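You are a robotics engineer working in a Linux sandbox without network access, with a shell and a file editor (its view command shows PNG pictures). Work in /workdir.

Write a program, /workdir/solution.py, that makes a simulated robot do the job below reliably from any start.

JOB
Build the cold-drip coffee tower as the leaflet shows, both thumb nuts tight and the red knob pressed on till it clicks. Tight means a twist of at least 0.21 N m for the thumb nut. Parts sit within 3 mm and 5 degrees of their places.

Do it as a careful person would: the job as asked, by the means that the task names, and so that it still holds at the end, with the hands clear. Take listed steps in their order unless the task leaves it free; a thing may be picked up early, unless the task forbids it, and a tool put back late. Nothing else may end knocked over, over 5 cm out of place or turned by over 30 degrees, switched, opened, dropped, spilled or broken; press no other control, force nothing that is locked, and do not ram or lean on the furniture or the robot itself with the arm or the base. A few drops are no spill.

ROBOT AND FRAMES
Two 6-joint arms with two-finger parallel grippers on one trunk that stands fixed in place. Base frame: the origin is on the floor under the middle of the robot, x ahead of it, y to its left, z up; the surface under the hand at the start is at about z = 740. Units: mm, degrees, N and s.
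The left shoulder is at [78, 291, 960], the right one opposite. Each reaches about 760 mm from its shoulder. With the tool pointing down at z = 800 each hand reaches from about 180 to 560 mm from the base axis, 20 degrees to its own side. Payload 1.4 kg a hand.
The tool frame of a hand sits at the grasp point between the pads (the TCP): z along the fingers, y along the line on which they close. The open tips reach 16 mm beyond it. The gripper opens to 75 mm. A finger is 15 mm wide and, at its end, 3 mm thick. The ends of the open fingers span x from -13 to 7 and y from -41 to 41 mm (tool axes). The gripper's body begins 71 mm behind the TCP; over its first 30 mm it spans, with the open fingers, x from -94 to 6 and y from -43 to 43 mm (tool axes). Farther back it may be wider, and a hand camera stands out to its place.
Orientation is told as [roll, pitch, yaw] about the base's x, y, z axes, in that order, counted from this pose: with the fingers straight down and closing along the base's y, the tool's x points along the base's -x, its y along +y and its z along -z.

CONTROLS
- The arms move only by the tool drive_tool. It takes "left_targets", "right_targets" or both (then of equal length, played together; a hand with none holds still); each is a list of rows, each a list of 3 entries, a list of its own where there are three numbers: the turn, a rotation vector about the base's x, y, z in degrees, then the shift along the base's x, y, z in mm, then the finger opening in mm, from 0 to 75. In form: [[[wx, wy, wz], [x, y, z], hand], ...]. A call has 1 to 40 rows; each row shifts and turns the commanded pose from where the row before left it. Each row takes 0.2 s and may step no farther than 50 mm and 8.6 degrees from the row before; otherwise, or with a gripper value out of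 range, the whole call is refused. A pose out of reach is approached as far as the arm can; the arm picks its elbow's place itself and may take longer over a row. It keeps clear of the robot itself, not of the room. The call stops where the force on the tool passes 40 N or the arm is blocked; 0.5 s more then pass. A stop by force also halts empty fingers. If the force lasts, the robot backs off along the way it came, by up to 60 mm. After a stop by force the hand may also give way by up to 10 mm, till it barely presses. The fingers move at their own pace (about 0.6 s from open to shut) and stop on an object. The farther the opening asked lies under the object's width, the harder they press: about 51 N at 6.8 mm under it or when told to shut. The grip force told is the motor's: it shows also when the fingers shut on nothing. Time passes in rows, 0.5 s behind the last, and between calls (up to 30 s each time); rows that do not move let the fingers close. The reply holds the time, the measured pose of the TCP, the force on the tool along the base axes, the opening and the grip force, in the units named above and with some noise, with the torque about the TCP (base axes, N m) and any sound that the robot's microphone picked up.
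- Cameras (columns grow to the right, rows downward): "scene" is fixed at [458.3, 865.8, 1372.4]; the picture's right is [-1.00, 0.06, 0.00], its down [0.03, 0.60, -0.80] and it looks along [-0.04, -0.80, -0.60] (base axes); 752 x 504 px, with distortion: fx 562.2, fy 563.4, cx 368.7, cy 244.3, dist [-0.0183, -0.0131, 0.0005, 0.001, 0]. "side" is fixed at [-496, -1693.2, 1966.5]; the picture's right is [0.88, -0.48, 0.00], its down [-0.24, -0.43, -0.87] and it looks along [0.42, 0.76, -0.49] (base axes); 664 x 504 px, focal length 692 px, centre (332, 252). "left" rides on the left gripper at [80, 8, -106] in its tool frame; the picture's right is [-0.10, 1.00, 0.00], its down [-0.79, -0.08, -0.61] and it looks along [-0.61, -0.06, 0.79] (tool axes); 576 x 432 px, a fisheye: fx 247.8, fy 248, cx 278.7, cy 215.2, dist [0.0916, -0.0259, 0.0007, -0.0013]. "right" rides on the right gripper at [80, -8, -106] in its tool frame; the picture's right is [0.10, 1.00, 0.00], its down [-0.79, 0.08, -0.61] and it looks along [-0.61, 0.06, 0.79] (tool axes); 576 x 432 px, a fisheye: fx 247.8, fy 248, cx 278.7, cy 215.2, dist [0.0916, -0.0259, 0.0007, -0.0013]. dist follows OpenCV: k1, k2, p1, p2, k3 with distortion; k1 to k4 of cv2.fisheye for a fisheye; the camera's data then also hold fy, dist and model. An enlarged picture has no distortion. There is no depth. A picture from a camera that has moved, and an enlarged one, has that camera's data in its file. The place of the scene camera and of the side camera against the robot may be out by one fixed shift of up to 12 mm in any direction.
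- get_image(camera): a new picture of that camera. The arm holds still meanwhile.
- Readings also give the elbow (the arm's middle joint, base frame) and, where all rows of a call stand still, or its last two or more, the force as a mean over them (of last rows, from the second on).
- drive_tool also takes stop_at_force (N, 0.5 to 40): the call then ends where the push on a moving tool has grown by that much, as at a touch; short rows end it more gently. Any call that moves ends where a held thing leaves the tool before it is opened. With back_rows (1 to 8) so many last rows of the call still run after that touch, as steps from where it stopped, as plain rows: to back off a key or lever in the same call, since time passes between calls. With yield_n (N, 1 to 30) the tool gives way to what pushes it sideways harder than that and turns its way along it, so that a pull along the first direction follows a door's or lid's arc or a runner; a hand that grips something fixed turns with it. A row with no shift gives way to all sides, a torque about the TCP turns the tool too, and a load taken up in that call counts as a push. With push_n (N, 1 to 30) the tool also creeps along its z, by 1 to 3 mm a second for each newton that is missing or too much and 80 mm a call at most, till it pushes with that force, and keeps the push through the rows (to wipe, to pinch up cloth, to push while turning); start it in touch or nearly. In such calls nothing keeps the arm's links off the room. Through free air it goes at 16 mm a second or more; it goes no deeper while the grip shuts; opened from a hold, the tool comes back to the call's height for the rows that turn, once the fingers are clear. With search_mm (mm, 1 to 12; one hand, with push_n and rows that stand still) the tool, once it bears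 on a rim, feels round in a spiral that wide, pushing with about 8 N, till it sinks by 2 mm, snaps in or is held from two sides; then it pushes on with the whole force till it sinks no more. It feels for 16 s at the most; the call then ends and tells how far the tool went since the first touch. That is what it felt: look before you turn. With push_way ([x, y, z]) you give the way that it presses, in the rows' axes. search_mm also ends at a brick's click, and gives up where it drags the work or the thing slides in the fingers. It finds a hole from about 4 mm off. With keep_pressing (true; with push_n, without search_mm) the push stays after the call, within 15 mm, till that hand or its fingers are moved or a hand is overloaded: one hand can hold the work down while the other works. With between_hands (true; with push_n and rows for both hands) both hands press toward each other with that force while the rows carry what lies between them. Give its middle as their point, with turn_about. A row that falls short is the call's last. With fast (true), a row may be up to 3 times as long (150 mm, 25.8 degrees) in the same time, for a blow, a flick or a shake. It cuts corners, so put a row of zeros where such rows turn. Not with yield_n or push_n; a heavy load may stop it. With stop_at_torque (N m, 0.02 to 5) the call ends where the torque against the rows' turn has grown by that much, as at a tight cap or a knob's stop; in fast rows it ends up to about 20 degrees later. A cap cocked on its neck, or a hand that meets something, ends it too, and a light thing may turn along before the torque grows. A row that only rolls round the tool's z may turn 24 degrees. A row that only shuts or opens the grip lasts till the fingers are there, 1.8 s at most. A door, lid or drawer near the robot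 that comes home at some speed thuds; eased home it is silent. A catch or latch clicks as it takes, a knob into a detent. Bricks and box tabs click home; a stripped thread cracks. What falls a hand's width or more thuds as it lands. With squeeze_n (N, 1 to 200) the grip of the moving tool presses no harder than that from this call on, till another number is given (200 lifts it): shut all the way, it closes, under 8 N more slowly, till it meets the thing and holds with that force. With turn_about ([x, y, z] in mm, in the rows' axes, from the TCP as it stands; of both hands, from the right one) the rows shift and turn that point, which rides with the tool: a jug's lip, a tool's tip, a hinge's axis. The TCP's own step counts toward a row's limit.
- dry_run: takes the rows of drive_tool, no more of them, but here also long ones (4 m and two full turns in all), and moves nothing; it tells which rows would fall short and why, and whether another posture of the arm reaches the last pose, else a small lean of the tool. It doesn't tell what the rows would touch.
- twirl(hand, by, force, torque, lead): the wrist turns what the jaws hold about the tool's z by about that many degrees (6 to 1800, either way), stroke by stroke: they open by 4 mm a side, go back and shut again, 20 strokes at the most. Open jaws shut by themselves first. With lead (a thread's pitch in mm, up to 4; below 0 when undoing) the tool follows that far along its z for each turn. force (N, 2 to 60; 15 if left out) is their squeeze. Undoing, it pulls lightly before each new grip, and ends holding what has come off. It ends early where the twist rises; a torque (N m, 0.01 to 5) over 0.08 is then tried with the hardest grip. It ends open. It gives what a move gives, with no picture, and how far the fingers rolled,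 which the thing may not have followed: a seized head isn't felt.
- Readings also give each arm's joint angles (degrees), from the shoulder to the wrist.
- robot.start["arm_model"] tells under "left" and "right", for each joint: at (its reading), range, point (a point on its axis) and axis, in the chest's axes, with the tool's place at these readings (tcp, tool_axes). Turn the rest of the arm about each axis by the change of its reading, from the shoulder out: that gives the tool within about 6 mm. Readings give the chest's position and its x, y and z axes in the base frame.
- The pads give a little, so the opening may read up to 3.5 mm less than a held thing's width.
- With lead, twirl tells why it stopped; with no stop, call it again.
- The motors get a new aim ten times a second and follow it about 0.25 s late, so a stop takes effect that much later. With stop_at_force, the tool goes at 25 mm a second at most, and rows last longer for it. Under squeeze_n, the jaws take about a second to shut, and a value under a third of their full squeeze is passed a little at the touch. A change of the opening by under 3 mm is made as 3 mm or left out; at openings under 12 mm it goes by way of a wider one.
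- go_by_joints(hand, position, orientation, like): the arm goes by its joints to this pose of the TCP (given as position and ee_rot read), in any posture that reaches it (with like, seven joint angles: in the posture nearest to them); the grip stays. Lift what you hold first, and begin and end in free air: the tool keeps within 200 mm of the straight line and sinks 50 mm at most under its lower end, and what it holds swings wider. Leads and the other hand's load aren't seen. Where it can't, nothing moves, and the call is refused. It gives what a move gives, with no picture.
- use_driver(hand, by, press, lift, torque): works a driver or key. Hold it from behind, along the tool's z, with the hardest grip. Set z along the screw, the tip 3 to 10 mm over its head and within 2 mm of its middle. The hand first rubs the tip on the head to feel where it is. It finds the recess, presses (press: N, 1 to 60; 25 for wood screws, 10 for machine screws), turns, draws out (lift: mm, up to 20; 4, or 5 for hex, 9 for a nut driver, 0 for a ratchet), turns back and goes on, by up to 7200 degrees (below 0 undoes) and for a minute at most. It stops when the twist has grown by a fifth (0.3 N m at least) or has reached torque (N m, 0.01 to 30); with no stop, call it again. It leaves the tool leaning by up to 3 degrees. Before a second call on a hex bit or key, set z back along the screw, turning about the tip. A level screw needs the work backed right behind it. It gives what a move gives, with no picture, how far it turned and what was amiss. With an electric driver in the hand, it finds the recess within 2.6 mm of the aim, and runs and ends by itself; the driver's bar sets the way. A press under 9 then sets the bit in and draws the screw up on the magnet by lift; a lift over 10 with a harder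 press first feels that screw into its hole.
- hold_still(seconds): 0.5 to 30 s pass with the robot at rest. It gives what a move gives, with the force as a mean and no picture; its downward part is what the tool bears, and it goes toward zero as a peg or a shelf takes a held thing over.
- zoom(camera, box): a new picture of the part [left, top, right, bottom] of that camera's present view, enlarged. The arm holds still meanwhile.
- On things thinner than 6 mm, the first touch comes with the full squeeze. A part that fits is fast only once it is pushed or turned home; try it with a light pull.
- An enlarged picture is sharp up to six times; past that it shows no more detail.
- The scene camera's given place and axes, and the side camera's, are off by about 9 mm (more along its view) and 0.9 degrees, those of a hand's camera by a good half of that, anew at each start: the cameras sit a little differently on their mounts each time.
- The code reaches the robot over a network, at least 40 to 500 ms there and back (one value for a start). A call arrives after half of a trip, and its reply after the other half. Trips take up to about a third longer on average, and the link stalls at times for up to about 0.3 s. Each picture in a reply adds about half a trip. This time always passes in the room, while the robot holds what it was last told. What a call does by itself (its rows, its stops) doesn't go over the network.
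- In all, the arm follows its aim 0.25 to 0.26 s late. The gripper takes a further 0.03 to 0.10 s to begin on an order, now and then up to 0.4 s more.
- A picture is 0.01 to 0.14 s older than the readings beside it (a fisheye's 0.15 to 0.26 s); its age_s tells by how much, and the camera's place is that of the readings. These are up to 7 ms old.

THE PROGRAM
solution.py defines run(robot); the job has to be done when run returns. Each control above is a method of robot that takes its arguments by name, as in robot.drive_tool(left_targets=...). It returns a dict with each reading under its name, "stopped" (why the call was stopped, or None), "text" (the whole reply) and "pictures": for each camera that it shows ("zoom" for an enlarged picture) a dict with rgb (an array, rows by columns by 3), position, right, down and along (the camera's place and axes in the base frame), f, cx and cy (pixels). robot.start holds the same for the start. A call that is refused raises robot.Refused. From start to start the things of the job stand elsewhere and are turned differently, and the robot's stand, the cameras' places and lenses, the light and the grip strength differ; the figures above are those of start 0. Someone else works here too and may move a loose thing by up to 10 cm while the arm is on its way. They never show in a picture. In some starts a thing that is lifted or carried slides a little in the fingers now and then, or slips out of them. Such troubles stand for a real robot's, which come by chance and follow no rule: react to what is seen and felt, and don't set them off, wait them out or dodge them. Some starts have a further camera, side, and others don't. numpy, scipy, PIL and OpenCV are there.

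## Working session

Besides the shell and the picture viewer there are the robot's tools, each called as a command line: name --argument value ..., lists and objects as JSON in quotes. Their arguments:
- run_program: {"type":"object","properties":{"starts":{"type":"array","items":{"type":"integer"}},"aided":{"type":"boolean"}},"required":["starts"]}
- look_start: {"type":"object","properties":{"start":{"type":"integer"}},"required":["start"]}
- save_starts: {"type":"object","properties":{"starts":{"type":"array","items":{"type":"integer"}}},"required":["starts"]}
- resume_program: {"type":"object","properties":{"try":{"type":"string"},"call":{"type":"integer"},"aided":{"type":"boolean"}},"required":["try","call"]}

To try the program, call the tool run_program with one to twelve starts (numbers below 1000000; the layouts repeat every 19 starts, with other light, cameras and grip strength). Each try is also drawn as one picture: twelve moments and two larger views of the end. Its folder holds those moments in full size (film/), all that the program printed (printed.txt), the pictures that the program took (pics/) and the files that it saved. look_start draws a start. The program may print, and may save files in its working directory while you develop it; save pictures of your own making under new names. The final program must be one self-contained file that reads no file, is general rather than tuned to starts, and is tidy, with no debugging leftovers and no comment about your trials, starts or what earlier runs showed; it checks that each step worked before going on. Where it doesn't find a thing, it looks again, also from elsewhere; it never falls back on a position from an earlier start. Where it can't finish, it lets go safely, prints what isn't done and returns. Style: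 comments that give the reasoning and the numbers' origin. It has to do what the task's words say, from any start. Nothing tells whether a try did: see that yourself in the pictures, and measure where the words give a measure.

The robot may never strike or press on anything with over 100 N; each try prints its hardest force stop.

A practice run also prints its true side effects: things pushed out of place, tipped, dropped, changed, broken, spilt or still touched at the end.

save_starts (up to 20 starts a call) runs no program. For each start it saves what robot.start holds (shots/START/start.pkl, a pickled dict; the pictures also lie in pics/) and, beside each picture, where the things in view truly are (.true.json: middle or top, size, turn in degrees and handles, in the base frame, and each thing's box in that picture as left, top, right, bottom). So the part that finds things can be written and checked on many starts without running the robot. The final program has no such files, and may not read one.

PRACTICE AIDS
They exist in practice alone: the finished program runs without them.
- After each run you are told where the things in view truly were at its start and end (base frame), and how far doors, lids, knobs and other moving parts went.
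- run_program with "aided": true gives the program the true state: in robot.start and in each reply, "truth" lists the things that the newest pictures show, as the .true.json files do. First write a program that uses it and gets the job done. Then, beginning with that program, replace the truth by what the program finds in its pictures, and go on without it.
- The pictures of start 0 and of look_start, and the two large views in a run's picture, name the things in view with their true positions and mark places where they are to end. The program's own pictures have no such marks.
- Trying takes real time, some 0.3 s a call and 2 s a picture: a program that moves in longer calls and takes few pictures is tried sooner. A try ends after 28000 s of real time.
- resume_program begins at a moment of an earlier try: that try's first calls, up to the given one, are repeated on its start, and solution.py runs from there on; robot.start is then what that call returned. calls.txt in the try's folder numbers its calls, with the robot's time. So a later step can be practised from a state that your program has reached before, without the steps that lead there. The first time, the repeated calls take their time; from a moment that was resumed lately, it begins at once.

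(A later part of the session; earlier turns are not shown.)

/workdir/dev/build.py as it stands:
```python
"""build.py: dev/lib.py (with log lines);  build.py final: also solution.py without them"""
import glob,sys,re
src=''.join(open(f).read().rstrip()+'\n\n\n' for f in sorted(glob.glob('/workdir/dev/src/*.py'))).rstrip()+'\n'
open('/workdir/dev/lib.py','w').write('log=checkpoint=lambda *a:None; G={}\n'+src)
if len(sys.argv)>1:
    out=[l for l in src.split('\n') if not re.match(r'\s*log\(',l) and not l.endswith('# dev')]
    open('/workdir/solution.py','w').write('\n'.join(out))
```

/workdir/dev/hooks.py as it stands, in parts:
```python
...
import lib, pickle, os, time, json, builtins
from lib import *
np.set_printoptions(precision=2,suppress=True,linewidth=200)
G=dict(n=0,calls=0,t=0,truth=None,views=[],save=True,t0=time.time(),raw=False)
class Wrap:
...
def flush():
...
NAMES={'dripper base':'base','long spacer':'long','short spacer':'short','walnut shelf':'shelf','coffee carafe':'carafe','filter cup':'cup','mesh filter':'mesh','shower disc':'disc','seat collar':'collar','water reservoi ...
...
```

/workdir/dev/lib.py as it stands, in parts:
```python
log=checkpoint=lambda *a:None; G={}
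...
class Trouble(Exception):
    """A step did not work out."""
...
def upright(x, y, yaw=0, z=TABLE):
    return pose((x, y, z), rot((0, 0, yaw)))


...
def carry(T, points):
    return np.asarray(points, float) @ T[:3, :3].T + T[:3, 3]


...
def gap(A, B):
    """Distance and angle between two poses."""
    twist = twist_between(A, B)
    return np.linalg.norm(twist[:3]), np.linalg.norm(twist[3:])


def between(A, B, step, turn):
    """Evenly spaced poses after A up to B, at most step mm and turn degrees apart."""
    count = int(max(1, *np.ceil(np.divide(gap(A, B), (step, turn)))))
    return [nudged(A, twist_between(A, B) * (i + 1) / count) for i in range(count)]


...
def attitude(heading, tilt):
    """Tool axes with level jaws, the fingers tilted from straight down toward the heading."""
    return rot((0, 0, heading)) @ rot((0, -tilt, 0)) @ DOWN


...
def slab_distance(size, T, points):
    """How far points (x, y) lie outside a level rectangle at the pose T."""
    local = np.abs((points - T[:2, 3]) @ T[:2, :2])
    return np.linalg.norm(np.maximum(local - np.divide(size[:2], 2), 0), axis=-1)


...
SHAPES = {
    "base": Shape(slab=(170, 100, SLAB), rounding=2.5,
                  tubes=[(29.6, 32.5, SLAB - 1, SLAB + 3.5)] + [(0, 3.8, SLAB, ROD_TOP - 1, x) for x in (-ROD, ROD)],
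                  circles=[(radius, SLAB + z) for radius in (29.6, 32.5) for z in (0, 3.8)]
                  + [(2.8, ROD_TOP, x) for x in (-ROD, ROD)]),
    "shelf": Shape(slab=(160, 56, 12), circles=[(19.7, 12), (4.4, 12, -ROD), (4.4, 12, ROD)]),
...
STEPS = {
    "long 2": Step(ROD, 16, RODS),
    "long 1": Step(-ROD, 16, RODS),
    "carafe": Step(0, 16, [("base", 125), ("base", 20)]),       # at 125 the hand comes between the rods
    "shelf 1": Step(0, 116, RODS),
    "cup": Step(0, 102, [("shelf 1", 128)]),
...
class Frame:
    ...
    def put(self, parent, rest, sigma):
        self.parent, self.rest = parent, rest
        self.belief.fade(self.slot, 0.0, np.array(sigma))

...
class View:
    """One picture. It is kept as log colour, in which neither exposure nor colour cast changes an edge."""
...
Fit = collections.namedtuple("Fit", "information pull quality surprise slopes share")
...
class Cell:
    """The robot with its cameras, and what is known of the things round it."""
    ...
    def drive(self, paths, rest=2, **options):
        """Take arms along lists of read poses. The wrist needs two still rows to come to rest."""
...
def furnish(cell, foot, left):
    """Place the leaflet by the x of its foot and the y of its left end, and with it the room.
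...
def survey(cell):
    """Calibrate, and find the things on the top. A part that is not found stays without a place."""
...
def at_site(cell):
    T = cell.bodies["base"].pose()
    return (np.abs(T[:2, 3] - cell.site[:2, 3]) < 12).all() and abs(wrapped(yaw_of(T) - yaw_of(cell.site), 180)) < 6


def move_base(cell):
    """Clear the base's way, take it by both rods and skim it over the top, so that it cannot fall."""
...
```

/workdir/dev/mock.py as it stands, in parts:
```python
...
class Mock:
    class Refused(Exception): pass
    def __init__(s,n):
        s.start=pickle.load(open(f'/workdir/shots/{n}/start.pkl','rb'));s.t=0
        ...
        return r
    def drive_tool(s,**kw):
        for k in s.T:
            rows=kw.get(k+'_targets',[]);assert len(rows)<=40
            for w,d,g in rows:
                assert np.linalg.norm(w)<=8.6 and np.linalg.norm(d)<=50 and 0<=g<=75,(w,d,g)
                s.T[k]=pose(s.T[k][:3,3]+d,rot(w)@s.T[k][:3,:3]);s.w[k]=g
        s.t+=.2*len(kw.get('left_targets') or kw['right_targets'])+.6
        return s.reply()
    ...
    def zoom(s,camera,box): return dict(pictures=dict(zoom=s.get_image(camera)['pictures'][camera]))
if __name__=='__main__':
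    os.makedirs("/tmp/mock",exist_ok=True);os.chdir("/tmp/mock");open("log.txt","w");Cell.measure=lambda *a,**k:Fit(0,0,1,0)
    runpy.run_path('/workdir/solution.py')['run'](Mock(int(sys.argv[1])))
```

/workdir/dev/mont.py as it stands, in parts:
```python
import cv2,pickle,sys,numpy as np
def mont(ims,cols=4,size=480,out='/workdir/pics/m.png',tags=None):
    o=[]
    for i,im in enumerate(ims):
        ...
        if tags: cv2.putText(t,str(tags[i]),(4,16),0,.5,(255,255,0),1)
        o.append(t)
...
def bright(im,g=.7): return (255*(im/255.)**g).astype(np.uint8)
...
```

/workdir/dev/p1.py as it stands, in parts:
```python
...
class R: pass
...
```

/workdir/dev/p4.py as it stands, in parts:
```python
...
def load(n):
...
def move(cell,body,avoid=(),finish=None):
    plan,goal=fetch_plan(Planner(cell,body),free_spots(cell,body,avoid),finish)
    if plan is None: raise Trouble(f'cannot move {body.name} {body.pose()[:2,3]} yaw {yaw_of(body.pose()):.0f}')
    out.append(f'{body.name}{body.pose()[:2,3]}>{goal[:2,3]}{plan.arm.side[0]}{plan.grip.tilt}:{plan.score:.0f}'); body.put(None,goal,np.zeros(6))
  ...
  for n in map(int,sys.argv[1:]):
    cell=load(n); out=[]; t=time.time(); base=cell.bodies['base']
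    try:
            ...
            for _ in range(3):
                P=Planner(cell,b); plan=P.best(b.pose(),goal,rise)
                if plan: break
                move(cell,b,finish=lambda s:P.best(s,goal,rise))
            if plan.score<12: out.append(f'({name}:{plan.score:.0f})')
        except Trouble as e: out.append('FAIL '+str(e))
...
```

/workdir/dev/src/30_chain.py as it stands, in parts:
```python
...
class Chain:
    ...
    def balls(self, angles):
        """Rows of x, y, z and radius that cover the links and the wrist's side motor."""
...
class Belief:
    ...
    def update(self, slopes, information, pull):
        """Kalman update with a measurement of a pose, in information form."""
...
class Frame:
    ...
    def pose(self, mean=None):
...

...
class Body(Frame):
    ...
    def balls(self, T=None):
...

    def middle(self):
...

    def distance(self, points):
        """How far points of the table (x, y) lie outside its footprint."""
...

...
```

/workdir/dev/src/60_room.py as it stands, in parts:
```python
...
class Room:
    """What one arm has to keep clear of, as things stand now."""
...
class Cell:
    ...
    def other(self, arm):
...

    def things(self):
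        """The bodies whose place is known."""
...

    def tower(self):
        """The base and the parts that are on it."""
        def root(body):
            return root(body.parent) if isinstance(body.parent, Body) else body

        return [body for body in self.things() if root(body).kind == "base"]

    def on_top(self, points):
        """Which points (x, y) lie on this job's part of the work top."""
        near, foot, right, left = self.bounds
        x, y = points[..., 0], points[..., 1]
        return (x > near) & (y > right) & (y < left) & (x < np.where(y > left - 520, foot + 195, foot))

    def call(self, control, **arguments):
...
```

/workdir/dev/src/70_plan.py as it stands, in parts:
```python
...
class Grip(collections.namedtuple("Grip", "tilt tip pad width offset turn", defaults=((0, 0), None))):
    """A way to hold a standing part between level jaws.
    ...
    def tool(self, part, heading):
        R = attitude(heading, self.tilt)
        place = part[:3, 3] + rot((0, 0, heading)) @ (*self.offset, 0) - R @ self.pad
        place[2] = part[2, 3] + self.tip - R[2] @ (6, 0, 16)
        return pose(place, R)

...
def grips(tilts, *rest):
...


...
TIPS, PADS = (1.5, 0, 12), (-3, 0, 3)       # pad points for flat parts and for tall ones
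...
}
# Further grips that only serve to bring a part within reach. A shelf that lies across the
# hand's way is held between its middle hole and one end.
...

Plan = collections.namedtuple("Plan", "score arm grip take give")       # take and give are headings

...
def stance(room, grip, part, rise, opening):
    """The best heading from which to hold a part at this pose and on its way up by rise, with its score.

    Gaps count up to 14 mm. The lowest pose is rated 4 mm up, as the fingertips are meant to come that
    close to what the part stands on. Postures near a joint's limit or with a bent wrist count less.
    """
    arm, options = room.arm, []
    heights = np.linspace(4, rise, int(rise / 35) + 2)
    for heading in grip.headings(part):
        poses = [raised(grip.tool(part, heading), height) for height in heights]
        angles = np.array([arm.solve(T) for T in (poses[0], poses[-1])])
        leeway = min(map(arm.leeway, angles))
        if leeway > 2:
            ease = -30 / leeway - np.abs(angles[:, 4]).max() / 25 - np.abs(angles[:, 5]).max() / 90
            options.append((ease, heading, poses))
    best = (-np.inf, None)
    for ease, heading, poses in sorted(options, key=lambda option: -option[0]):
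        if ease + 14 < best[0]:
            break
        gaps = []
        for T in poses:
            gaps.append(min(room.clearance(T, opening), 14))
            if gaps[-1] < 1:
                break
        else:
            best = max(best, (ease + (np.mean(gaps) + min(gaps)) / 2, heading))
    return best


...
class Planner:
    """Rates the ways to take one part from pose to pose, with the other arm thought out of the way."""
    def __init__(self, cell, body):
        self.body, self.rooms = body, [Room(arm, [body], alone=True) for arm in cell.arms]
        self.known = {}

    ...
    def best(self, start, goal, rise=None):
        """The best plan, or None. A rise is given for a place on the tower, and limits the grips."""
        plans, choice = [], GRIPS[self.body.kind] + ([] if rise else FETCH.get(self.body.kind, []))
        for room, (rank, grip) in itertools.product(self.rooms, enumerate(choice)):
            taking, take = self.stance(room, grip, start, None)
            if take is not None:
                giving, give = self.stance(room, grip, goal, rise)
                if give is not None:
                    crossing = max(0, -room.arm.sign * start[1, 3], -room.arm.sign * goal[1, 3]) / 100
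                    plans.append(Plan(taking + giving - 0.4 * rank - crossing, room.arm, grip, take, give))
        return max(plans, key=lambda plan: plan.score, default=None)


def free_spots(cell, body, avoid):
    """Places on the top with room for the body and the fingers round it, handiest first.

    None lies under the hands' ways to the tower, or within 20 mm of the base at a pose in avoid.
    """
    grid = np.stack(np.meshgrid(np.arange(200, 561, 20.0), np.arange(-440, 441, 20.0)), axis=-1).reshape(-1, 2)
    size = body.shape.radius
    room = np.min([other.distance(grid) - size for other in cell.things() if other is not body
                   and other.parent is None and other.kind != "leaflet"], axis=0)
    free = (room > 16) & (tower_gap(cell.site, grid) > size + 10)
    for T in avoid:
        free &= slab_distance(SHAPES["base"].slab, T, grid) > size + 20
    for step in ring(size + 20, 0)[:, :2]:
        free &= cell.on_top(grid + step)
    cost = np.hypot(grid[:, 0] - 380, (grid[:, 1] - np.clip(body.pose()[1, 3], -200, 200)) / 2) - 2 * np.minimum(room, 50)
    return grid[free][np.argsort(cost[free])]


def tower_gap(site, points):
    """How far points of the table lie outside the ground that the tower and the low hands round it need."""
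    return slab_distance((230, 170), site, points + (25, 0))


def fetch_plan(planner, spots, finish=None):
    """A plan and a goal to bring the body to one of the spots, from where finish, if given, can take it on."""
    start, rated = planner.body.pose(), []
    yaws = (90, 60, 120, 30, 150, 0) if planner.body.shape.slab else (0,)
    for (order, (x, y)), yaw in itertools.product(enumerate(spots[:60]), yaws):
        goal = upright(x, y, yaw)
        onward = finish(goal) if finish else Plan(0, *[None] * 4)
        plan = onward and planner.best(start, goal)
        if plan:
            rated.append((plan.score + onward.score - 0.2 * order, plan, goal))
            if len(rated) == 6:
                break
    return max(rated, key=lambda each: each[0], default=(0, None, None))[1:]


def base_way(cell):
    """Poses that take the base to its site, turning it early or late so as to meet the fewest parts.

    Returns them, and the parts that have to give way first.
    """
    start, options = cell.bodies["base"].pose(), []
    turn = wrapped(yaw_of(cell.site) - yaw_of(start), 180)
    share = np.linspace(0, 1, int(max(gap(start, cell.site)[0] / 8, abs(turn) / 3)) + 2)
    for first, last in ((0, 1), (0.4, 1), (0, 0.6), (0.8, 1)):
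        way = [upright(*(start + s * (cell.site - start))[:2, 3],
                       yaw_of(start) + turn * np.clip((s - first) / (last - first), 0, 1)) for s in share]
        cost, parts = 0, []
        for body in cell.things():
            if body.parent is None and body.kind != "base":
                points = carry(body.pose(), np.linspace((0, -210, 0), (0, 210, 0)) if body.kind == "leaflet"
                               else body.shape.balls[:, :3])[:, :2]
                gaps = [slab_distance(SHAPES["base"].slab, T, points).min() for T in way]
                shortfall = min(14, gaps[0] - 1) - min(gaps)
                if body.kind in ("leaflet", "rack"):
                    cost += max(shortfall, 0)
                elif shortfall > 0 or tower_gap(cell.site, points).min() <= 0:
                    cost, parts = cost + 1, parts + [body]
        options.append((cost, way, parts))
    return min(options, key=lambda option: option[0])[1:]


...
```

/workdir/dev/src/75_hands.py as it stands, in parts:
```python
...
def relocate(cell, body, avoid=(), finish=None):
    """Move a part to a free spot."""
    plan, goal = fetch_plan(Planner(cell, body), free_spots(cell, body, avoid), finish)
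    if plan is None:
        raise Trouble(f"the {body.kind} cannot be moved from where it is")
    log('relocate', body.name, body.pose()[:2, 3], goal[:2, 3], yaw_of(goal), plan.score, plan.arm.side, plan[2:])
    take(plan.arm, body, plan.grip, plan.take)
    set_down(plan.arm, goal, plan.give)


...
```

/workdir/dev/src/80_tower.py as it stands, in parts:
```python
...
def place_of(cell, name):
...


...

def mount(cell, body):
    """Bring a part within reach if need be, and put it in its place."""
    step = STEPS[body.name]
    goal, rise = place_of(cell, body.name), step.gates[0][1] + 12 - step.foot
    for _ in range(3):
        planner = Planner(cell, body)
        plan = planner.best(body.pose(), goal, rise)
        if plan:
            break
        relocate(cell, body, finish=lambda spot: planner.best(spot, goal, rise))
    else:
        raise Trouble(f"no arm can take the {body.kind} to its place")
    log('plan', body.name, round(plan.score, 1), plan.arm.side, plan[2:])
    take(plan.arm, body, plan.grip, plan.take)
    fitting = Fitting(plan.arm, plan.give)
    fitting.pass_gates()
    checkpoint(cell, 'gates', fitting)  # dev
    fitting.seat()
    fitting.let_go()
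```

```bash
cd /workdir; python3 - <<'E'
p='/workdir/dev/src/70_plan.py'; s=open(p).read()
s=s.replace("self.tip - R[2] @ (6, 0, 16)","self.tip - min(R[2] @ (6, 0, 16), R[2] @ (-5, 0, 16))")
old=s[s.index("# Further grips that only"):s.index("Plan = collections")]
s=s.replace(old,'''# Further grips that only serve to bring a part within reach: flat ones for far parts, and ones that
# lean back for parts close to the robot. A shelf can also be held between its middle hole and one end.
ANY_TILT = (20, 5, 42, 48, -10, -22)
FETCH = {
    "long": grips((50, 35, 20), 73, PADS, 18),
    "carafe": grips((40, 55, 65, 0, -15), 55, PADS, 56),
    "cup": grips((20, 5, 65, -15), 44, PADS, 56),
    "reservoir": grips((10, 65, -15), 52, PADS, 56),
    "mesh": grips((45, 10, 55, -10, -22), 19, TIPS, 13),
    "disc": grips(ANY_TILT, 8.5, TIPS, 56),
    "collar": grips(ANY_TILT, 8.5, TIPS, 56),
    "lid": grips(ANY_TILT, 8.5, TIPS, 56),
    "knob": grips(ANY_TILT, 3, TIPS, 24),
    "nut": grips(ANY_TILT, 4.5, TIPS, 28),
    "shelf": grips(ANY_TILT, 2.5, TIPS, 56, (0, 0), 0) + grips((42,), 2.5, TIPS, 56, (-40, 0), 0)
    + [Grip(tilt, 2.5, TIPS, 61, (0, side * 49.85), 90) for tilt in ANY_TILT for side in (1, -1)],
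}

''')
s=s.replace("if gaps[-1] < 1:","if gaps[-1] < 0.5:")
s=s.replace("- 0.4 * rank -","- 0.3 * rank -")
old=s[s.index("def free_spots"):s.index("def base_way")]
s=s.replace(old,'''def tower_gap(site, points):
    """How far points of the table lie outside the ground that the tower and the low hands round it need."""
    return slab_distance((190, 150), site, points + (20, 0))


def free_spots(cell, body, near, avoid):
    """Poses on the top with room for the body and the fingers round it, roomy ones by the point near first.

    None is on the tower's ground, or within 20 mm of the base at a pose in avoid.
    """
    grid = np.stack(np.meshgrid(np.arange(240, 581, 20.0), np.arange(-460, 461, 20.0)), axis=-1).reshape(-1, 2)
    others = [other for other in cell.things() if other is not body and other.parent is None and other.kind != "leaflet"]
    spots = []
    for yaw in (90, 60, 120, 30, 150, 0) if body.shape.slab else (0,):
        points = grid[:, None] + carry(upright(0, 0, yaw), body.shape.balls[:, :3])[:, :2]
        room = np.min([other.distance(points).min(axis=1) for other in others], axis=0)
        free = (room > 14) & (tower_gap(cell.site, points) > 10).all(axis=1) & cell.on_top(points, 20).all(axis=1)
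        for T in avoid:
            free &= (slab_distance(SHAPES["base"].slab, T, points) > 20).all(axis=1)
        cost = np.linalg.norm((grid - near) / (1, 1.5), axis=1) - 3 * np.minimum(room, 45)
        spots += [(cost[i], upright(*grid[i], yaw)) for i in np.flatnonzero(free)]
    return [T for _, T in sorted(spots, key=lambda spot: spot[0])]


def fetch_plan(planner, avoid, finish):
    """A plan and a goal to bring the body to a free spot; finish, if given, has to find a plan from there."""
    start, rated = planner.body.pose(), []
    near = (420, 0 if finish else np.clip(start[1, 3], -200, 200))
    for order, goal in enumerate(free_spots(planner.cell, planner.body, near, avoid)[:300]):
        onward = finish(goal) if finish else Plan(0, *[None] * 4)
        plan = onward and planner.best(start, goal)
        if plan:
            rated.append((plan.score + onward.score - 0.1 * order, plan, goal))
            if len(rated) == 8:
                break
    return max(rated, key=lambda each: each[0], default=(0, None, None))[1:]


''')
s=s.replace("self.body, self.rooms = body, [Room(arm, [body], alone=True) for arm in cell.arms]\n        self.known = {}",
"self.cell, self.body, self.known = cell, body, {}\n        self.rooms = [Room(arm, [body], alone=True) for arm in cell.arms]")
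open(p,'w').write(s)
p='/workdir/dev/src/60_room.py'; s=open(p).read()
s=s.replace('''    def on_top(self, points):
        """Which points (x, y) lie on this job's part of the work top."""
        near, foot, right, left = self.bounds
        x, y = points[..., 0], points[..., 1]
        return (x > near) & (y > right) & (y < left) & (x < np.where(y > left - 520, foot + 195, foot))
''','''    def on_top(self, points, margin=0):
        """Which points (x, y) lie on this job's part of the work top, by a margin."""
        near, foot, right, left = self.bounds
        x, y = points[..., 0], points[..., 1]
        far = np.where(y > left - 520 + margin, foot + 195, foot)
        return np.min([x - near, far - x, y - right, left - y], axis=0) > margin
''')
open(p,'w').write(s)
p='/workdir/dev/src/75_hands.py'; s=open(p).read()
s=s.replace("fetch_plan(Planner(cell, body), free_spots(cell, body, avoid), finish)","fetch_plan(Planner(cell, body), avoid, finish)")
open(p,'w').write(s)
p='/workdir/dev/src/80_tower.py'; s=open(p).read()
old=s[s.index("def mount("):s.index("    log('plan'")]
s=s.replace(old,'''def mount_plan(cell, name):
    """The plan for this step, or None; and a function that plans it from any other start.

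    Of two equal parts, the one that is easier to take gets the step's name.
    """
    step, options = STEPS[name], []
    goal, rise = place_of(cell, name), step.gates[0][1] + 12 - step.foot
    for body in cell.things():
        if body.kind == cell.bodies[name].kind and body not in cell.tower():
            planner = Planner(cell, body)
            plan = planner.best(body.pose(), goal, rise)
            options.append((plan.score if plan else -gap(body.pose(), goal)[0], plan, planner))
    _, plan, planner = max(options, key=lambda option: option[0])
    cell.rename(planner.body, name)
    return plan, lambda start: planner.best(start, goal, rise)


def mount(cell, name):
    """Bring a part within reach if need be, and put it in its place."""
    for _ in range(3):
        plan, finish = mount_plan(cell, name)
        body = cell.bodies[name]
        if plan:
            break
        relocate(cell, body, finish=finish)
    else:
        raise Trouble(f"no arm can take the {body.kind} to its place")
''')
open(p,'w').write(s)
p='/workdir/dev/src/60_room.py'; s=open(p).read()
s=s.replace('''    def tower(self):''','''    def rename(self, body, name):
        """Swap the names of two equal parts."""
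        twin = self.bodies[name]
        twin.name, body.name = body.name, name
        self.bodies.update({twin.name: twin, name: body})

    def tower(self):''')
open(p,'w').write(s)
p='/workdir/dev/p4.py'; s=open(p).read()
s=s.replace("fetch_plan(Planner(cell,body),free_spots(cell,body,avoid),finish)","fetch_plan(Planner(cell,body),avoid,finish)")
s=s.replace("""                P=Planner(cell,b); plan=P.best(b.pose(),goal,rise)
                if plan: break
                move(cell,b,finish=lambda s:P.best(s,goal,rise))
            if plan.score<12:""","""                plan,finish=mount_plan(cell,name); b=cell.bodies[name]
                if plan: break
                move(cell,b,finish=finish)
            if plan.score<10:""")
s=s.replace("    cell=load(n); out=[];","    cell=load(n); G['cell']=cell; out=[];")
open(p,'w').write(s)
E
python3 dev/build.py; (python3 dev/p4.py 0 2 3 4 5 6 7 8 9 > /tmp/a.txt 2>&1 &  python3 dev/p4.py 10 11 12 13 14 15 16 17 18 > /tmp/b.txt 2>&1; wait); cat /tmp/a.txt /tmp/b.txt | sed 's/\. */ /g'
```

```text
0 11s carafe[266 25 ]>[500 -40 ]r25:26 lid[344 -94 ]>[ 400 -220 ]r32:24 HOLDS shelf 2[209 313 ]>[420 160 ]l-22:9 nut 2[656 454 ]>[420 0 ]l42:17
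2 12s HOLDS carafe[567 -11 ]>[420 -20 ]r40:26 shelf 2[242 268 ]>[460 0 ]l-22:11 nut 2[649 191 ]>[420 0 ]l42:17 knob[ 201 -147 ]>[420 0 ]r-22:12
3 13s nut 1[289 27 ]>[ 500 -120 ]r20:19 HOLDS nut 1[ 500 -120 ]>[420 0 ]r20:19 nut 2[714 334 ]>[420 0 ]l42:15
4 14s lid[ 313 -104 ]>[ 420 -120 ]r20:24 shelf 1[377 162 ]>[380 200 ]l5:14 HOLDS nut 2[242 331 ]>[420 0 ]l0:17
5 13s HOLDS shelf 2[219 382 ]>[460 0 ]l-22:7 collar[ 242 -196 ]>[420 0 ]r-22:20 nut 2[585 183 ]>[420 0 ]l20:18 lid[236 242 ]>[420 0 ]l-22:20
6 12s knob[232 -65 ]>[ 360 -140 ]r5:11 HOLDS nut 2[535 429 ]>[420 0 ]l20:19
7 25s mesh[511 -1 ]>[ 400 -120 ]r24:26 disc[351 72 ]>[400 240 ]l20:24 nut 1[419 153 ]>[360 160 ]l20:19 knob[426 -35 ]>[ 320 -120 ]r25:17 HOLDS shelf 2[705 288 ]>[460 0 ]l48:9 nut 2[301 332 ]>[420 0 ]l0:18
8 13s lid[328 39 ]>[420 80 ]l32:24 shelf 2[271 177 ]>[280 200 ]l5:15 HOLDS nut 2[186 187 ]>[420 -20 ]l-10:5
9 19s nut 1[286 72 ]>[360 120 ]l0:19 knob[354 -70 ]>[ 440 -280 ]r25:17 shelf 1[276 -85 ]>[ 280 -220 ]r5:15 HOLDS carafe[580 -28 ]>[420 -20 ]r40:26 nut 2[675 -52 ]>[420 -20 ]r48:16
10 9s disc[326 -72 ]>[ 400 -140 ]r20:24 HOLDS nut 2[647 429 ]>[400 0 ]l42:16
11 11s mesh[263 -13 ]>[ 420 -120 ]r24:26 HOLDS carafe[641 35 ]>[440 0 ]l55:25 nut 2[243 349 ]>[420 0 ]l0:17
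12 14s disc[307 -34 ]>[ 520 -200 ]r20:24 lid[394 37 ]>[ 500 -300 ]r32:24 shelf 1[331 180 ]>[300 200 ]l5:15 HOLDS nut 2[618 244 ]>[420 0 ]l42:17
13 13s carafe[298 49 ]>[420 220 ]l15:26 mesh[403 -39 ]>[440 -80 ]r24:27 lid[336 141 ]>[400 320 ]l20:24 HOLDS shelf 2[703 201 ]>[460 0 ]l48:7 nut 2[641 334 ]>[420 0 ]l42:17
14 13s lid[249 -66 ]>[460 -60 ]r20:16 HOLDS disc[ 210 -231 ]>[420 40 ]r-22:18 nut 2[589 420 ]>[400 0 ]l20:18
15 15s carafe[216 -24 ]>[ 460 -160 ]r0:24 cup[311 -63 ]>[480 40 ]l45:26 nut 2[238 58 ]>[260 160 ]l0:17 HOLDS shelf 2[655 213 ]>[480 60 ]l42:9 nut 2[260 160 ]>[420 20 ]l20:16
16 15s mesh[433 -63 ]>[460 -80 ]r24:27 lid[276 -49 ]>[ 340 -240 ]r5:24 shelf 1[274 123 ]>[420 220 ]l5:16 HOLDS nut 2[410 393 ]>[420 0 ]l20:19
17 12s nut 2[292 -96 ]>[ 440 -280 ]r0:19 shelf 1[426 97 ]>[420 120 ]l5:15 shelf 2[296 133 ]>[480 280 ]l25:15 HOLDS (mesh:8)
18 18s shelf 1[290 177 ]>[340 260 ]l5:14 HOLDS collar[ 229 -269 ]>[420 0 ]r-22:20 nut 2[577 282 ]>[420 0 ]l20:18 lid[ 236 -132 ]>[420 0 ]r-22:18
```

```bash
cd /workdir; cat >> dev/hooks.py <<'E'
def tinfo(kind):
    return [(t['centre'],t['yaw'],t['tilt']) for t in (G['truth'] or []) if NAMES.get(t['name'])==kind]
def checkpoint(cell,tag,extra=None):
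    flush(); os.makedirs('cp',exist_ok=True); r=cell.robot; cell.robot=None
    try: pickle.dump((cell,tag,extra,G['calls'],G['n']),open(f"cp/{G['calls']:04d}.pkl",'wb'))
    finally: cell.robot=r
    log('CP',tag)
lib.checkpoint=checkpoint
def resume(robot,path):
    cell,tag,extra,G['calls'],G['n']=pickle.load(open(path,'rb')); cell.robot=robot; G['cell']=cell
    for b in cell.bodies.values(): b.shape=SHAPES[b.kind]
    return cell,tag,extra
def dev_steps(cell,names,tries=1):
    import traceback
    for name in names:
        for i in range(tries):
            checkpoint(cell,name)
            try:
                if name=='base':
                    if not at_site(cell): move_base(cell)
                else: mount(cell,name)
                log('DONE',name,cell.bodies[name].middle(),'truth',tinfo(name.split()[0]),'base',tinfo('base')); break
            except Trouble as e:
                log('TROUBLE',name,e)
                if i==tries-1 or any(a.held for a in cell.arms): checkpoint(cell,'trouble'); return
E
cat > solution.py <<'E'
import sys; sys.path.insert(0,'/workdir/dev')
from hooks import *
def run(robot):
    robot=Wrap(robot); G['verbose']=0
    cell=Cell(robot); G['cell']=cell
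    survey(cell); G['verbose']=1
    log('bounds',cell.bounds,'missing',[n for n,b in cell.bodies.items() if b.rest is None])
    dev_steps(cell,['base']+list(STEPS)[:11],tries=2); flush()
E
python3 - <<'E'
p='/workdir/dev/mock.py'; s=open(p).read()
s=s.replace("Cell.measure=lambda *a,**k:Fit(0,0,1,0)","Cell.measure=lambda *a,**k:True")
s=s.replace("s.w[k]=g","s.w[k]=max(g,getattr(lib.G.get('cell') and [a for a in lib.G['cell'].arms if a.side==k][0].grip,'width',8) if g==0 and 'squeeze' not in s.mode else 8 if g==0 else 0)")
s=s.replace("    def drive_tool(s,**kw):\n","    def drive_tool(s,**kw):\n        s.mode='squeeze' if kw.get('squeeze_n')==20 else s.mode if not 'squeeze_n' in kw else ''\n")
s=s.replace("    class Refused(Exception): pass","    class Refused(Exception): pass\n    mode=''")
s=s.replace("from lib import *","from lib import *; import lib")
s=s.replace("    runpy.run_path","""    import hooks,p4
    def sv(cell):
        c=p4.load(int(sys.argv[1])); L=c.bodies['leaflet'].pose(); furnish(cell,L[0,3],L[1,3]+210)
        for k,b in c.bodies.items():
            if b.rest is not None: cell.bodies[k].put(cell.bodies['rack'] if b.parent else None,b.rest,np.zeros(6))
        cell.drive({a:between(a.aim,pose((270,a.sign*400,1030),attitude(-20*a.sign,6)),30,6) for a in cell.arms})
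    hooks.survey=lib.survey=sv; hooks.G['save']=False; lib.View.__init__=lambda *a:None
    runpy.run_path""")
open(p,'w').write(s)
E
time python3 dev/mock.py 0; grep -vE "inspect|centre|down|lowered|seated|take miss|closed|CP" /tmp/mock/log.txt | cut -c1-170
```

```text
[1 t3 r0] bounds (np.float64(154.0), np.float64(554.0), np.float64(-446.0), np.float64(544.0)) missing []
[1 t3 r2] relocate carafe [266.  25.] [500. -40.] 0.0 26.04476849527153 right (Grip(tilt=25, tip=60, pad=(-3, 0, 3), width=56, offset=(0, 0), turn=None), np.int64(75), np
[15 t24 r6] relocate lid [344. -94.] [ 400. -220.] 0.0 23.771748782813113 right (Grip(tilt=32, tip=8.5, pad=(1.5, 0, 12), width=56, offset=(0, 0), turn=None), np.int64(45
[38 t53 r6] rods [8, 8]
[39 t58 r6] moved [array([298.,  62.]), array([298., -62.])] [8, 8]
[43 t60 r6] DONE base [298.  -0. 850.] truth [([381.0, 41.0, 852.0], -92.0, 0)] base [([381.0, 41.0, 852.0], -92.0, 0)]
[43 t60 r7] plan long 2 18.3 left (Grip(tilt=68, tip=73, pad=(-3, 0, 3), width=18, offset=(0, 0), turn=None), np.int64(0), np.int64(-90))
[65 t99 r7] DONE long 2 [298.  62. 806.] truth [([570.0, 311.0, 800.0], -67.0, 0), ([589.0, 265.0, 800.0], -67.0, 0)] base [([381.0, 41.0, 852.0], -92.0, 0)]
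[65 t99 r7] plan long 1 20.5 left (Grip(tilt=68, tip=73, pad=(-3, 0, 3), width=18, offset=(0, 0), turn=None), np.int64(0), np.int64(-60))
[88 t140 r8] DONE long 1 [298. -62. 806.] truth [([570.0, 311.0, 800.0], -67.0, 0), ([589.0, 265.0, 800.0], -67.0, 0)] base [([381.0, 41.0, 852.0], -92.0, 0)]
[88 t140 r8] plan carafe 14.1 right (Grip(tilt=25, tip=60, pad=(-3, 0, 3), width=56, offset=(0, 0), turn=None), np.int64(30), np.int64(0))
[96 t157 r14] NO OBSERVER
[117 t179 r15] DONE carafe [298.  -0. 793.] truth [([263.0, 16.0, 777.0], 3.0, 0)] base [([381.0, 41.0, 852.0], -92.0, 0)]
[117 t179 r15] plan shelf 1 14.9 left (Grip(tilt=25, tip=2.5, pad=(1.5, 0, 12), width=56, offset=(0, 0), turn=0), np.float64(87.53833061520288), np.float64(-89.9852603138
[138 t216 r20] DONE shelf 1 [298.  -0. 862.] truth [([433.0, 332.0, 746.0], -93.0, 0), ([212.0, 304.0, 746.0], 80.0, 0)] base [([381.0, 41.0, 852.0], -92.0, 0)]
[138 t216 r20] plan cup 19.0 right (Grip(tilt=35, tip=44, pad=(-3, 0, 3), width=56, offset=(0, 0), turn=None), np.int64(-15), np.int64(90))
[160 t252 r22] DONE cup [298.  -0. 875.] truth [([350.0, -361.0, 773.0], -100.0, 0)] base [([381.0, 41.0, 852.0], -92.0, 0)]
[160 t252 r22] plan mesh 19.7 right (Grip(tilt=24, tip=19, pad=(1.5, 0, 12), width=13, offset=(0, 0), turn=None), np.int64(75), np.int64(60))
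[181 t280 r23] DONE mesh [298.  -0. 885.] truth [([255.0, -249.0, 754.0], -115.0, 0)] base [([381.0, 41.0, 852.0], -92.0, 0)]
[181 t280 r24] plan short 2 21.8 left (Grip(tilt=45, tip=45, pad=(-3, 0, 3), width=18, offset=(0, 0), turn=None), np.int64(0), np.int64(-45))
[203 t315 r25] DONE short 2 [298.  62. 903.] truth [([609.0, 219.0, 785.0], -67.0, 0), ([628.0, 173.0, 785.0], -67.0, 0)] base [([381.0, 41.0, 852.0], -92.0, 0)]
[203 t315 r25] plan short 1 21.3 left (Grip(tilt=45, tip=45, pad=(-3, 0, 3), width=18, offset=(0, 0), turn=None), np.int64(-15), np.int64(-60))
[225 t350 r26] DONE short 1 [298. -62. 903.] truth [([609.0, 219.0, 785.0], -67.0, 0), ([628.0, 173.0, 785.0], -67.0, 0)] base [([381.0, 41.0, 852.0], -92.0, 0)]
[225 t350 r26] plan disc 18.0 right (Grip(tilt=35, tip=8.5, pad=(1.5, 0, 12), width=56, offset=(0, 0), turn=None), np.int64(0), np.int64(60))
[247 t383 r27] DONE disc [298.  -0. 909.] truth [([488.0, -273.0, 748.0], -101.0, 0)] base [([381.0, 41.0, 852.0], -92.0, 0)]
[247 t383 r27] relocate shelf 2 [209. 313.] [420. 160.] 150.0 9.274876962485422 left (Grip(tilt=-22, tip=2.5, pad=(1.5, 0, 12), width=61, offset=(0, 49.85), turn=90), np.
[261 t403 r28] plan shelf 2 20.0 left (Grip(tilt=25, tip=2.5, pad=(1.5, 0, 12), width=56, offset=(0, 0), turn=0), np.float64(-30.030827700003442), np.float64(-89.98526031
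[283 t435 r29] DONE shelf 2 [298.  -0. 944.] truth [([433.0, 332.0, 746.0], -93.0, 0), ([212.0, 304.0, 746.0], 80.0, 0)] base [([381.0, 41.0, 852.0], -92.0, 0)]
[283 t435 r29] plan collar 18.9 right (Grip(tilt=30, tip=8.5, pad=(1.5, 0, 12), width=56, offset=(0, 0), turn=None), np.int64(0), np.int64(45))
[305 t470 r30] DONE collar [298.  -0. 951.] truth [([476.0, -358.0, 748.0], -3.0, 0)] base [([381.0, 41.0, 852.0], -92.0, 0)]
real	0m30.389s
user	0m29.775s
sys	0m0.205s
```

run_program --starts '[0,10]' --aided true

```text
start 0: the program crashed; ended at 57 s after 43 calls; force stops 0; side effects: none; picture: runs/015_start0/film.png
truly, at the start (base frame, mm): dripper base middle [381.0, 41.0, 852.0], turned -92.0 degrees; long spacer middle [570.0, 311.0, 800.0], turned -67.0 degrees; short spacer middle [609.0, 219.0, 785.0], turned -67.0 degrees; walnut shelf middle [433.0, 332.0, 746.0], turned -93.0 degrees; long spacer middle [589.0, 265.0, 800.0], turned -67.0 degrees; short spacer middle [628.0, 173.0, 785.0], turned -67.0 degrees; walnut shelf middle [212.0, 304.0, 746.0], turned 80.0 degrees; coffee carafe middle [263.0, 16.0, 777.0], turned 3.0 degrees; filter cup middle [350.0, -361.0, 773.0], turned -100.0 degrees; mesh filter middle [255.0, -249.0, 754.0], turned -115.0 degrees; shower disc middle [488.0, -273.0, 748.0], turned -101.0 degrees; seat collar middle [476.0, -358.0, 748.0], turned -3.0 degrees; water reservoir middle [442.0, -139.0, 779.0], turned -32.0 degrees; valve rod middle [648.0, 127.0, 799.0], turned -67.0 degrees; reservoir lid middle [339.0, -104.0, 748.0], turned 123.0 degrees; thumb nut middle [660.0, 437.0, 747.0], turned 158.0 degrees
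truly, at the end (base frame, mm): dripper base middle [381.0, 41.0, 852.0], turned -92.0 degrees; long spacer middle [570.0, 311.0, 800.0], turned -67.0 degrees; short spacer middle [609.0, 219.0, 785.0], turned -67.0 degrees; walnut shelf middle [433.0, 332.0, 746.0], turned -93.0 degrees; long spacer middle [589.0, 265.0, 800.0], turned -67.0 degrees; short spacer middle [628.0, 173.0, 785.0], turned -67.0 degrees; walnut shelf middle [212.0, 304.0, 746.0], turned 80.0 degrees; coffee carafe middle [263.0, 16.0, 777.0], turned 3.0 degrees; filter cup middle [350.0, -361.0, 773.0], turned -100.0 degrees; mesh filter middle [255.0, -249.0, 754.0], turned -115.0 degrees; shower disc middle [488.0, -273.0, 748.0], turned -101.0 degrees; seat collar middle [476.0, -358.0, 748.0], turned -3.0 degrees; water reservoir middle [442.0, -139.0, 779.0], turned -32.0 degrees; valve rod middle [648.0, 127.0, 799.0], turned -67.0 degrees; reservoir lid middle [339.0, -104.0, 748.0], turned 123.0 degrees; thumb nut middle [660.0, 437.0, 747.0], turned 158.0 degrees
Traceback (most recent call last):
  File "solution.py", line 8, in run
    dev_steps(cell,['base']+list(STEPS)[:11],tries=2); flush()
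    ~~~~~~~~~^^^^^^^^^^^^^^^^^^^^^^^^^^^^^^^^^^^^^^^^
  File "/workdir/dev/hooks.py", line 105, in dev_steps
    if not at_site(cell): move_base(cell)
                          ~~~~~~~~~^^^^^^
  File "/workdir/dev/lib.py", line 1815, in move_base
    relocate(cell, max(parts, key=lambda body: body.shape.height), way)
    ~~~~~~~~^^^^^^^^^^^^^^^^^^^^^^^^^^^^^^^^^^^^^^^^^^^^^^^^^^^^^^^^^^^
  File "/workdir/dev/lib.py", line 1797, in relocate
    take(plan.arm, body, plan.grip, plan.take)
    ~~~~^^^^^^^^^^^^^^^^^^^^^^^^^^^^^^^^^^^^^^
  File "/workdir/dev/lib.py", line 1709, in take
    seek(cell, body)
    ~~~~^^^^^^^^^^^^
  File "/workdir/dev/lib.py", line 1672, in seek
    arm = cell.arms[y < 0]
          ~~~~~~~~~^^^^^^^
TypeError: list indices must be integers or slices, not numpy.bool

start 10: the program crashed; ended at 236 s after 134 calls; force stops 0; side effects: none; picture: runs/015_start10/film.png
truly, at the start (base frame, mm): dripper base middle [370.0, 101.0, 852.0], turned -78.0 degrees; long spacer middle [540.0, 449.0, 800.0], turned -90.0 degrees; short spacer middle [540.0, 349.0, 785.0], turned -90.0 degrees; walnut shelf middle [450.0, 339.0, 746.0], turned -84.0 degrees; long spacer middle [540.0, 399.0, 800.0], turned -90.0 degrees; short spacer middle [541.0, 299.0, 785.0], turned -90.0 degrees; walnut shelf middle [335.0, 333.0, 746.0], turned -115.0 degrees; coffee carafe middle [549.0, 39.0, 777.0], turned -107.0 degrees; filter cup middle [530.0, 177.0, 773.0], turned 0.0 degrees; mesh filter middle [367.0, -320.0, 754.0], turned 64.0 degrees; shower disc middle [324.0, -67.0, 748.0], turned -115.0 degrees; seat collar middle [475.0, -82.0, 748.0], turned -43.0 degrees; water reservoir middle [508.0, -237.0, 779.0], turned -83.0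 degrees; valve rod middle [541.0, 249.0, 799.0], turned -90.0 degrees; reservoir lid middle [365.0, -213.0, 748.0], turned 52.0 degrees; thumb nut middle [467.0, 516.0, 747.0], turned -89.0 degrees
truly, at the end (base frame, mm): dripper base middle [286.0, 0.0, 852.0], turned -86.0 degrees; long spacer middle [290.0, -62.0, 808.0], turned -168.0 degrees; short spacer middle [541.0, 349.0, 785.0], turned -90.0 degrees; walnut shelf middle [450.0, 339.0, 746.0], turned -84.0 degrees; long spacer middle [282.0, 62.0, 808.0], turned 104.0 degrees; short spacer middle [541.0, 299.0, 785.0], turned -90.0 degrees; walnut shelf middle [335.0, 333.0, 746.0], turned -115.0 degrees; coffee carafe middle [549.0, 39.0, 777.0], turned -107.0 degrees; filter cup middle [530.0, 177.0, 773.0], turned 0.0 degrees; mesh filter middle [367.0, -320.0, 754.0], turned 64.0 degrees; shower disc middle [406.0, -119.0, 748.0], turned -131.0 degrees; seat collar middle [475.0, -82.0, 748.0], turned -43.0 degrees; water reservoir middle [508.0, -237.0, 779.0], turned -83.0 degrees; valve rod middle [541.0, 249.0, 799.0], turned -90.0 degrees; reservoir lid middle [365.0, -213.0, 748.0], turned 52.0 degrees; thumb nut middle [467.0, 516.0, 747.0], turned -89.0 degrees
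Traceback (most recent call last):
  File "solution.py", line 8, in run
    dev_steps(cell,['base']+list(STEPS)[:11],tries=2); flush()
    ~~~~~~~~~^^^^^^^^^^^^^^^^^^^^^^^^^^^^^^^^^^^^^^^^
  File "/workdir/dev/hooks.py", line 106, in dev_steps
    else: mount(cell,name)
          ~~~~~^^^^^^^^^^^
  File "/workdir/dev/lib.py", line 2037, in mount
    take(plan.arm, body, plan.grip, plan.take)
    ~~~~^^^^^^^^^^^^^^^^^^^^^^^^^^^^^^^^^^^^^^
  File "/workdir/dev/lib.py", line 1709, in take
    seek(cell, body)
    ~~~~^^^^^^^^^^^^
  File "/workdir/dev/lib.py", line 1672, in seek
    arm = cell.arms[y < 0]
          ~~~~~~~~~^^^^^^^
TypeError: list indices must be integers or slices, not numpy.bool
```

```bash
cd /workdir; cat > dev/lg.sh <<'E'
#!/bin/bash
# lg.sh RUN [grep-pattern]
cat $(ls -d /workdir/runs/*$1 | tail -1)/log.txt | sed -E 's/np\.(float|int)64//g; s/Grip\(tilt=//; s/, pad=[^)]*\), width=[0-9]+, offset=\(0, 0\), turn=None\)//; s/ +/ /g; s/\[ /[/g; s/([0-9]\.[0-9]{2})[0-9]+/\1/g; s/ t[0-9]+ r([0-9]+)\]/ r\1]/' | grep -E "${2:-.}" | cut -c1-${W:-170}
E
chmod +x dev/lg.sh; dev/lg.sh 015_start10; dev/lg.sh 015_start0
```

```text
[41 r68] rack 548.0 343.5 270 [(0.83), (0.86), (0.87), (0.94), (0.93)]
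[41 r75] bounds ((194.5), (594.5), (-417.5), (572.5)) missing []
[41 r75] CP base
[41 r78] relocate disc [323.93 -68.67] [400. -120.] 0.0 24.11 right (20, tip=8.5, (45), (30))
[43 r100] v 35 R disc ok q0.79 s3.3 n519 d[-6.7 6.7 1.7] [0.5 0. -0.6]
[46 r104] v 36 R disc ok q0.77 s1.4 n491 d[-0.2 0.3 -0.1] [0.2 0.2 0. ]
[47 r105] take miss [-0.13 1.02 -7.61]
[48 r107] take miss [0.74 1.46 1.47]
[49 r108] take miss [-1.23 -0.84 -0.35]
[51 r111] closed 53.8 [-0.22 -0.51 -0.56 -0.23 -0.67 0.25]
[54 r118] v 37 R disc ok q0.82 s1.9 n411 d[-0.8 0.1 -0.4] [0.8 0.1 0. ]
[58 r125] STOPPED drive_tool stopped in row 6 (right hand): the force on the tool changed by as much as was asked; the commanded pose now lies on the row's line, as far a
[58 r125] set down at [400.76 -120.21 739.04] 0.86
[61 r130] v 38 R disc ok q0.89 s0.8 n516 d[-0.6 0.4 -0.3] [0.1 0.2 -0. ]
[64 r138] v 39 L base ok q0.91 s0.9 n456 d[-1.8 -0.9 0.8] [-0.1 -0. -0.6]
[65 r140] v 40 R base ok q0.84 s3.8 n414 d[9.4 2.9 4.3] [0.2 -1.1 1.1]
[68 r144] v 41 L base ok q0.86 s1.3 n113 d[0.3 -0.9 1.4] [-0.2 0.1 0.2]
[69 r145] v 42 R base ok q0.91 s1.0 n119 d[-0.4 -0.4 0.2] [-0. 0. -0.1]
[70 r149] rods [7.8, 7.8]
[71 r156] moved [array([293.64, 63.55]), array([293.81, -59.68])] [7.8, 7.8]
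[74 r161] v 43 L base BAD q0.70 s1.8 n466 d[-2.9 6.4 -1.1] [0.3 -0. 0. ]
[74 r161] v 43 L base ok q0.88 s0.9 n466 d[-2.8 6.6 -0.9] [0.1 -0.2 0.5]
[75 r163] v 44 R base ok q0.86 s4.1 n304 d[7.6 5.5 2.5] [0.9 -0.8 1.5]
[75 r163] DONE base [289.41 0.26 850.5 ] truth [([287.0, 1.0, 852.0], -87.0, 0)] base [([287.0, 1.0, 852.0], -87.0, 0)]
[75 r163] CP long 2
[75 r164] plan long 2 18.3 left (68, tip=73, (15), (-90))
[77 r170] v 45 L long 2 ok q0.88 s1.0 n50 d[-1.5 -1.3 -2.7] [-0.5 -0.1 -0. ]
[79 r173] v 46 L long 2 ok q1.00 s1.9 n125 d[0.5 1.7 -0.8] [-0.2 0.2 -0.4]
[82 r176] take miss [-1.64 -0.37 -9.16]
[83 r177] take miss [0.25 -0.4 0.11]
[84 r179] closed 16.0 [-0.16 -0.45 0.08 0.24 -0.96 -0.21]
[88 r200] v 47 R base BAD q0.68 s2.2 n40 d[-1.4 4.5 -3.7] [0.5 0.3 0.3]
[88 r200] v 47 R long 2 ok q1.00 s2.7 n99 d[-10. 1.1 3.2] [0.6 2.6 0.5]
[89 r201] v 48 L base ok q0.88 s1.6 n66 d[-1.1 -4.4 1.1] [-0.7 0.1 -0.3]
[89 r201] v 48 L long 2 ok q0.98 s1.8 n112 d[0.8 -0.1 -1.9] [-0.1 -0.7 0. ]
[89 r201] inspect [3.24 8.64 15.59] lean 1.2 yaw 0.3
[92 r206] v 49 R base ok q0.79 s2.3 n41 d[-0.9 -2.1 0.8] [-0.3 0.2 0. ]
[92 r206] v 49 R long 2 ok q1.00 s1.7 n113 d[-0.4 -0.3 -1.1] [-0.1 -0.1 0. ]
[93 r207] v 50 L base ok q0.95 s2.6 n59 d[-0.7 0.3 0.6] [0. 0. 0.]
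[93 r207] v 50 L long 2 ok q0.98 s0.7 n114 d[0.2 -0. -0.1] [-0. -0.2 0. ]
[93 r207] inspect [0.47 0.03 3.54] lean 0.4 yaw -1.8
[94 r209] centre [1.06 0.26 2.87]
[95 r210] centre [0.5 0.24 2.08]
[96 r212] centre [-0.06 0.13 2.07]
[97 r214] down [0.25 -0.16 -3.98] [-0.7, 0.6, -1.1]
[98 r215] v 51 R base ok q0.79 s0.5 n27 d[-0.1 -0.1 -0.1] [-0. 0. -0.]
[98 r215] v 51 R long 2 ok q1.00 s1.0 n127 d[-0.4 0. 0. ] [-0. -0.1 -0. ]
[99 r217] v 52 L base ok q0.98 s2.0 n53 d[0.4 1.4 -0.3] [0.2 -0.1 -0. ]
[99 r217] v 52 L long 2 ok q0.96 s1.1 n117 d[0.4 0. 0. ] [-0. -0.2 0. ]
[99 r217] inspect [-0.18 0.09 -3.29] lean 0.8 yaw -2.0
[99 r217] CP gates
[101 r231] lowered [0.11 0.49 -0.7 ] [-0.2, 1.8, 0.9]
[102 r233] STOPPED drive_tool stopped in row 4 (left hand): the force on the tool changed by as much as was asked; the commanded pose now lies on the row's line, as far a
[102 r233] seated [-0.1 -1.51 -0.48] [-0.4, 3.8, 1.2]
[104 r235] DONE long 2 [288.04 61.96 806. ] truth [([539.0, 449.0, 800.0], -89.0, 0), ([285.0, 64.0, 808.0], 102.0, 0)] base [([287.0, 1.0, 852.0], -87.0, 0)]
[104 r235] CP long 1
[104 r235] plan long 1 20.5 left (68, tip=73, (15), (-60))
[106 r240] v 53 L long 1 ok q0.86 s0.9 n49 d[-3.2 -1.1 -0.6] [-0.1 0.1 0.2]
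[109 r243] v 54 L long 1 ok q1.00 s1.5 n122 d[1.6 0.4 -0.5] [-0.2 -0. -0.3]
[110 r244] take miss [0.82 0.66 -7.83]
[111 r245] take miss [-0.39 0.11 0.06]
[112 r247] closed 16.4 [0.08 0.21 -0.34 0.03 -0.45 0.13]
[117 r275] v 55 R base ok q0.86 s3.4 n136 d[5.1 1.4 2.8] [0.3 -0.8 0.4]
[117 r275] v 55 R long 2 ok q0.91 s1.3 n22 d[-0.3 0.4 -0.2] [-0.2 0. -0. ]
[117 r275] v 55 R long 1 ok q0.95 s2.5 n122 d[-3.8 3.9 -3.4] [-0. 0.6 0.6]
[118 r276] v 56 L base ok q0.81 s0.7 n30 d[-1.1 -0.2 0.8] [-0.1 0.1 -0. ]
[118 r276] v 56 L long 1 ok q0.95 s1.6 n112 d[-0.6 0.3 -0.1] [0.4 0. -0. ]
[118 r276] inspect [-4.3 9.59 11.12] lean 1.9 yaw 28.5
[121 r282] v 57 R base ok q0.88 s0.8 n104 d[0.1 0.1 0.2] [0. -0. -0.]
[121 r282] v 57 R long 1 ok q0.96 s1.0 n119 d[-0. 0.6 -0.5] [0. -0. 0.1]
[122 r283] v 58 L base ok q0.84 s0.3 n24 d[-0.1 0.1 0.1] [0. 0. -0.]
[122 r283] v 58 L long 1 ok q0.97 s0.5 n114 d[-0.1 0. -0. ] [0. -0. 0.]
[122 r283] inspect [0.25 -0.2 4.07] lean 0.2 yaw 27.9
[123 r285] centre [0.48 -0.02 2.06]
[124 r288] down [0.4 -0.23 -4.73] [0.1, 0.4, -0.3]
[125 r290] v 59 R base ok q0.88 s0.6 n49 d[0.1 0. 0.2] [-0. -0. 0.]
[125 r290] v 59 R long 1 ok q0.97 s1.2 n123 d[-0.4 0.1 -0.8] [-0. 0. 0.]
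[126 r291] v 60 L base ok q0.83 s0.2 n22 d[0.1 0.1 -0. ] [0. -0. 0.]
[126 r291] v 60 L long 1 ok q0.98 s0.5 n114 d[0.1 0. 0.1] [0. -0.1 0. ]
[126 r291] inspect [-0.44 -0.65 -4.78] lean 0.8 yaw 27.7
[126 r291] CP gates
[128 r304] lowered [-0.89 -0.83 1.5 ] [-1.0, 0.7, -0.5]
[129 r306] STOPPED drive_tool stopped in row 4 (left hand): the force on the tool changed by as much as was asked; the commanded pose now lies on the row's line, as far a
[129 r306] seated [-0.76 -1.2 -0.62] [-0.1, -0.4, 1.3]
[131 r309] DONE long 1 [293.19 -62.61 806. ] truth [([290.0, -62.0, 808.0], -168.0, 0), ([282.0, 62.0, 808.0], 104.0, 0)] base [([286.0, 0.0, 852.0], -86.0, 0)]
[131 r309] CP carafe
[131 r309] plan carafe 12.7 left (25, tip=60, (-30), (0))
[134 r319] v 61 L carafe BAD q0.48 s1.8 n381 d[6.4 0.2 2.7] [-0.1 -0.4 -2. ]
[134 r319] v 61 L carafe BAD q0.34 s4.1 n381 d[1.2 3.5 -9.9] [0.6 1.3 -12.7]
[41 r65] rack 611.0 235.5 294 [(0.84), (0.93), (0.91), (0.93), (0.94)]
[41 r72] bounds ((155.5), (555.5), (-456.5), (533.5)) missing []
[41 r72] CP base
[41 r73] relocate carafe [266.93 24.63] [500. -40.] 0.0 25.99 right (25, tip=60, (75), (30))
[43 r94] v 35 R carafe BAD q0.58 s4.0 n386 d[-8.5 7.5 3.4] [0.6 -0.2 -6.7]
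[43 r94] v 35 R carafe BAD q0.57 s2.7 n386 d[-8.4 7.6 3.3] [0.6 -0.3 -11.9]
```

```bash
cd /workdir; python3 - <<'E'
import sys; sys.path.insert(0,'dev')
from mont import *
import glob
ims=[cv2.imread(f'runs/015_start10/v/{n:03d}.jpg')[:,:,::-1] for n in (35,45,46,49,50,52)]
for r in ('015_start10','015_start0'):
    ims.append(bright(cv2.imread(sorted(glob.glob(f'runs/{r}/pics/*zoom.png'))[-1])[::-1,::-1,::-1]))
mont(ims,cols=4,size=480)
E
```

```text
(no output)
```

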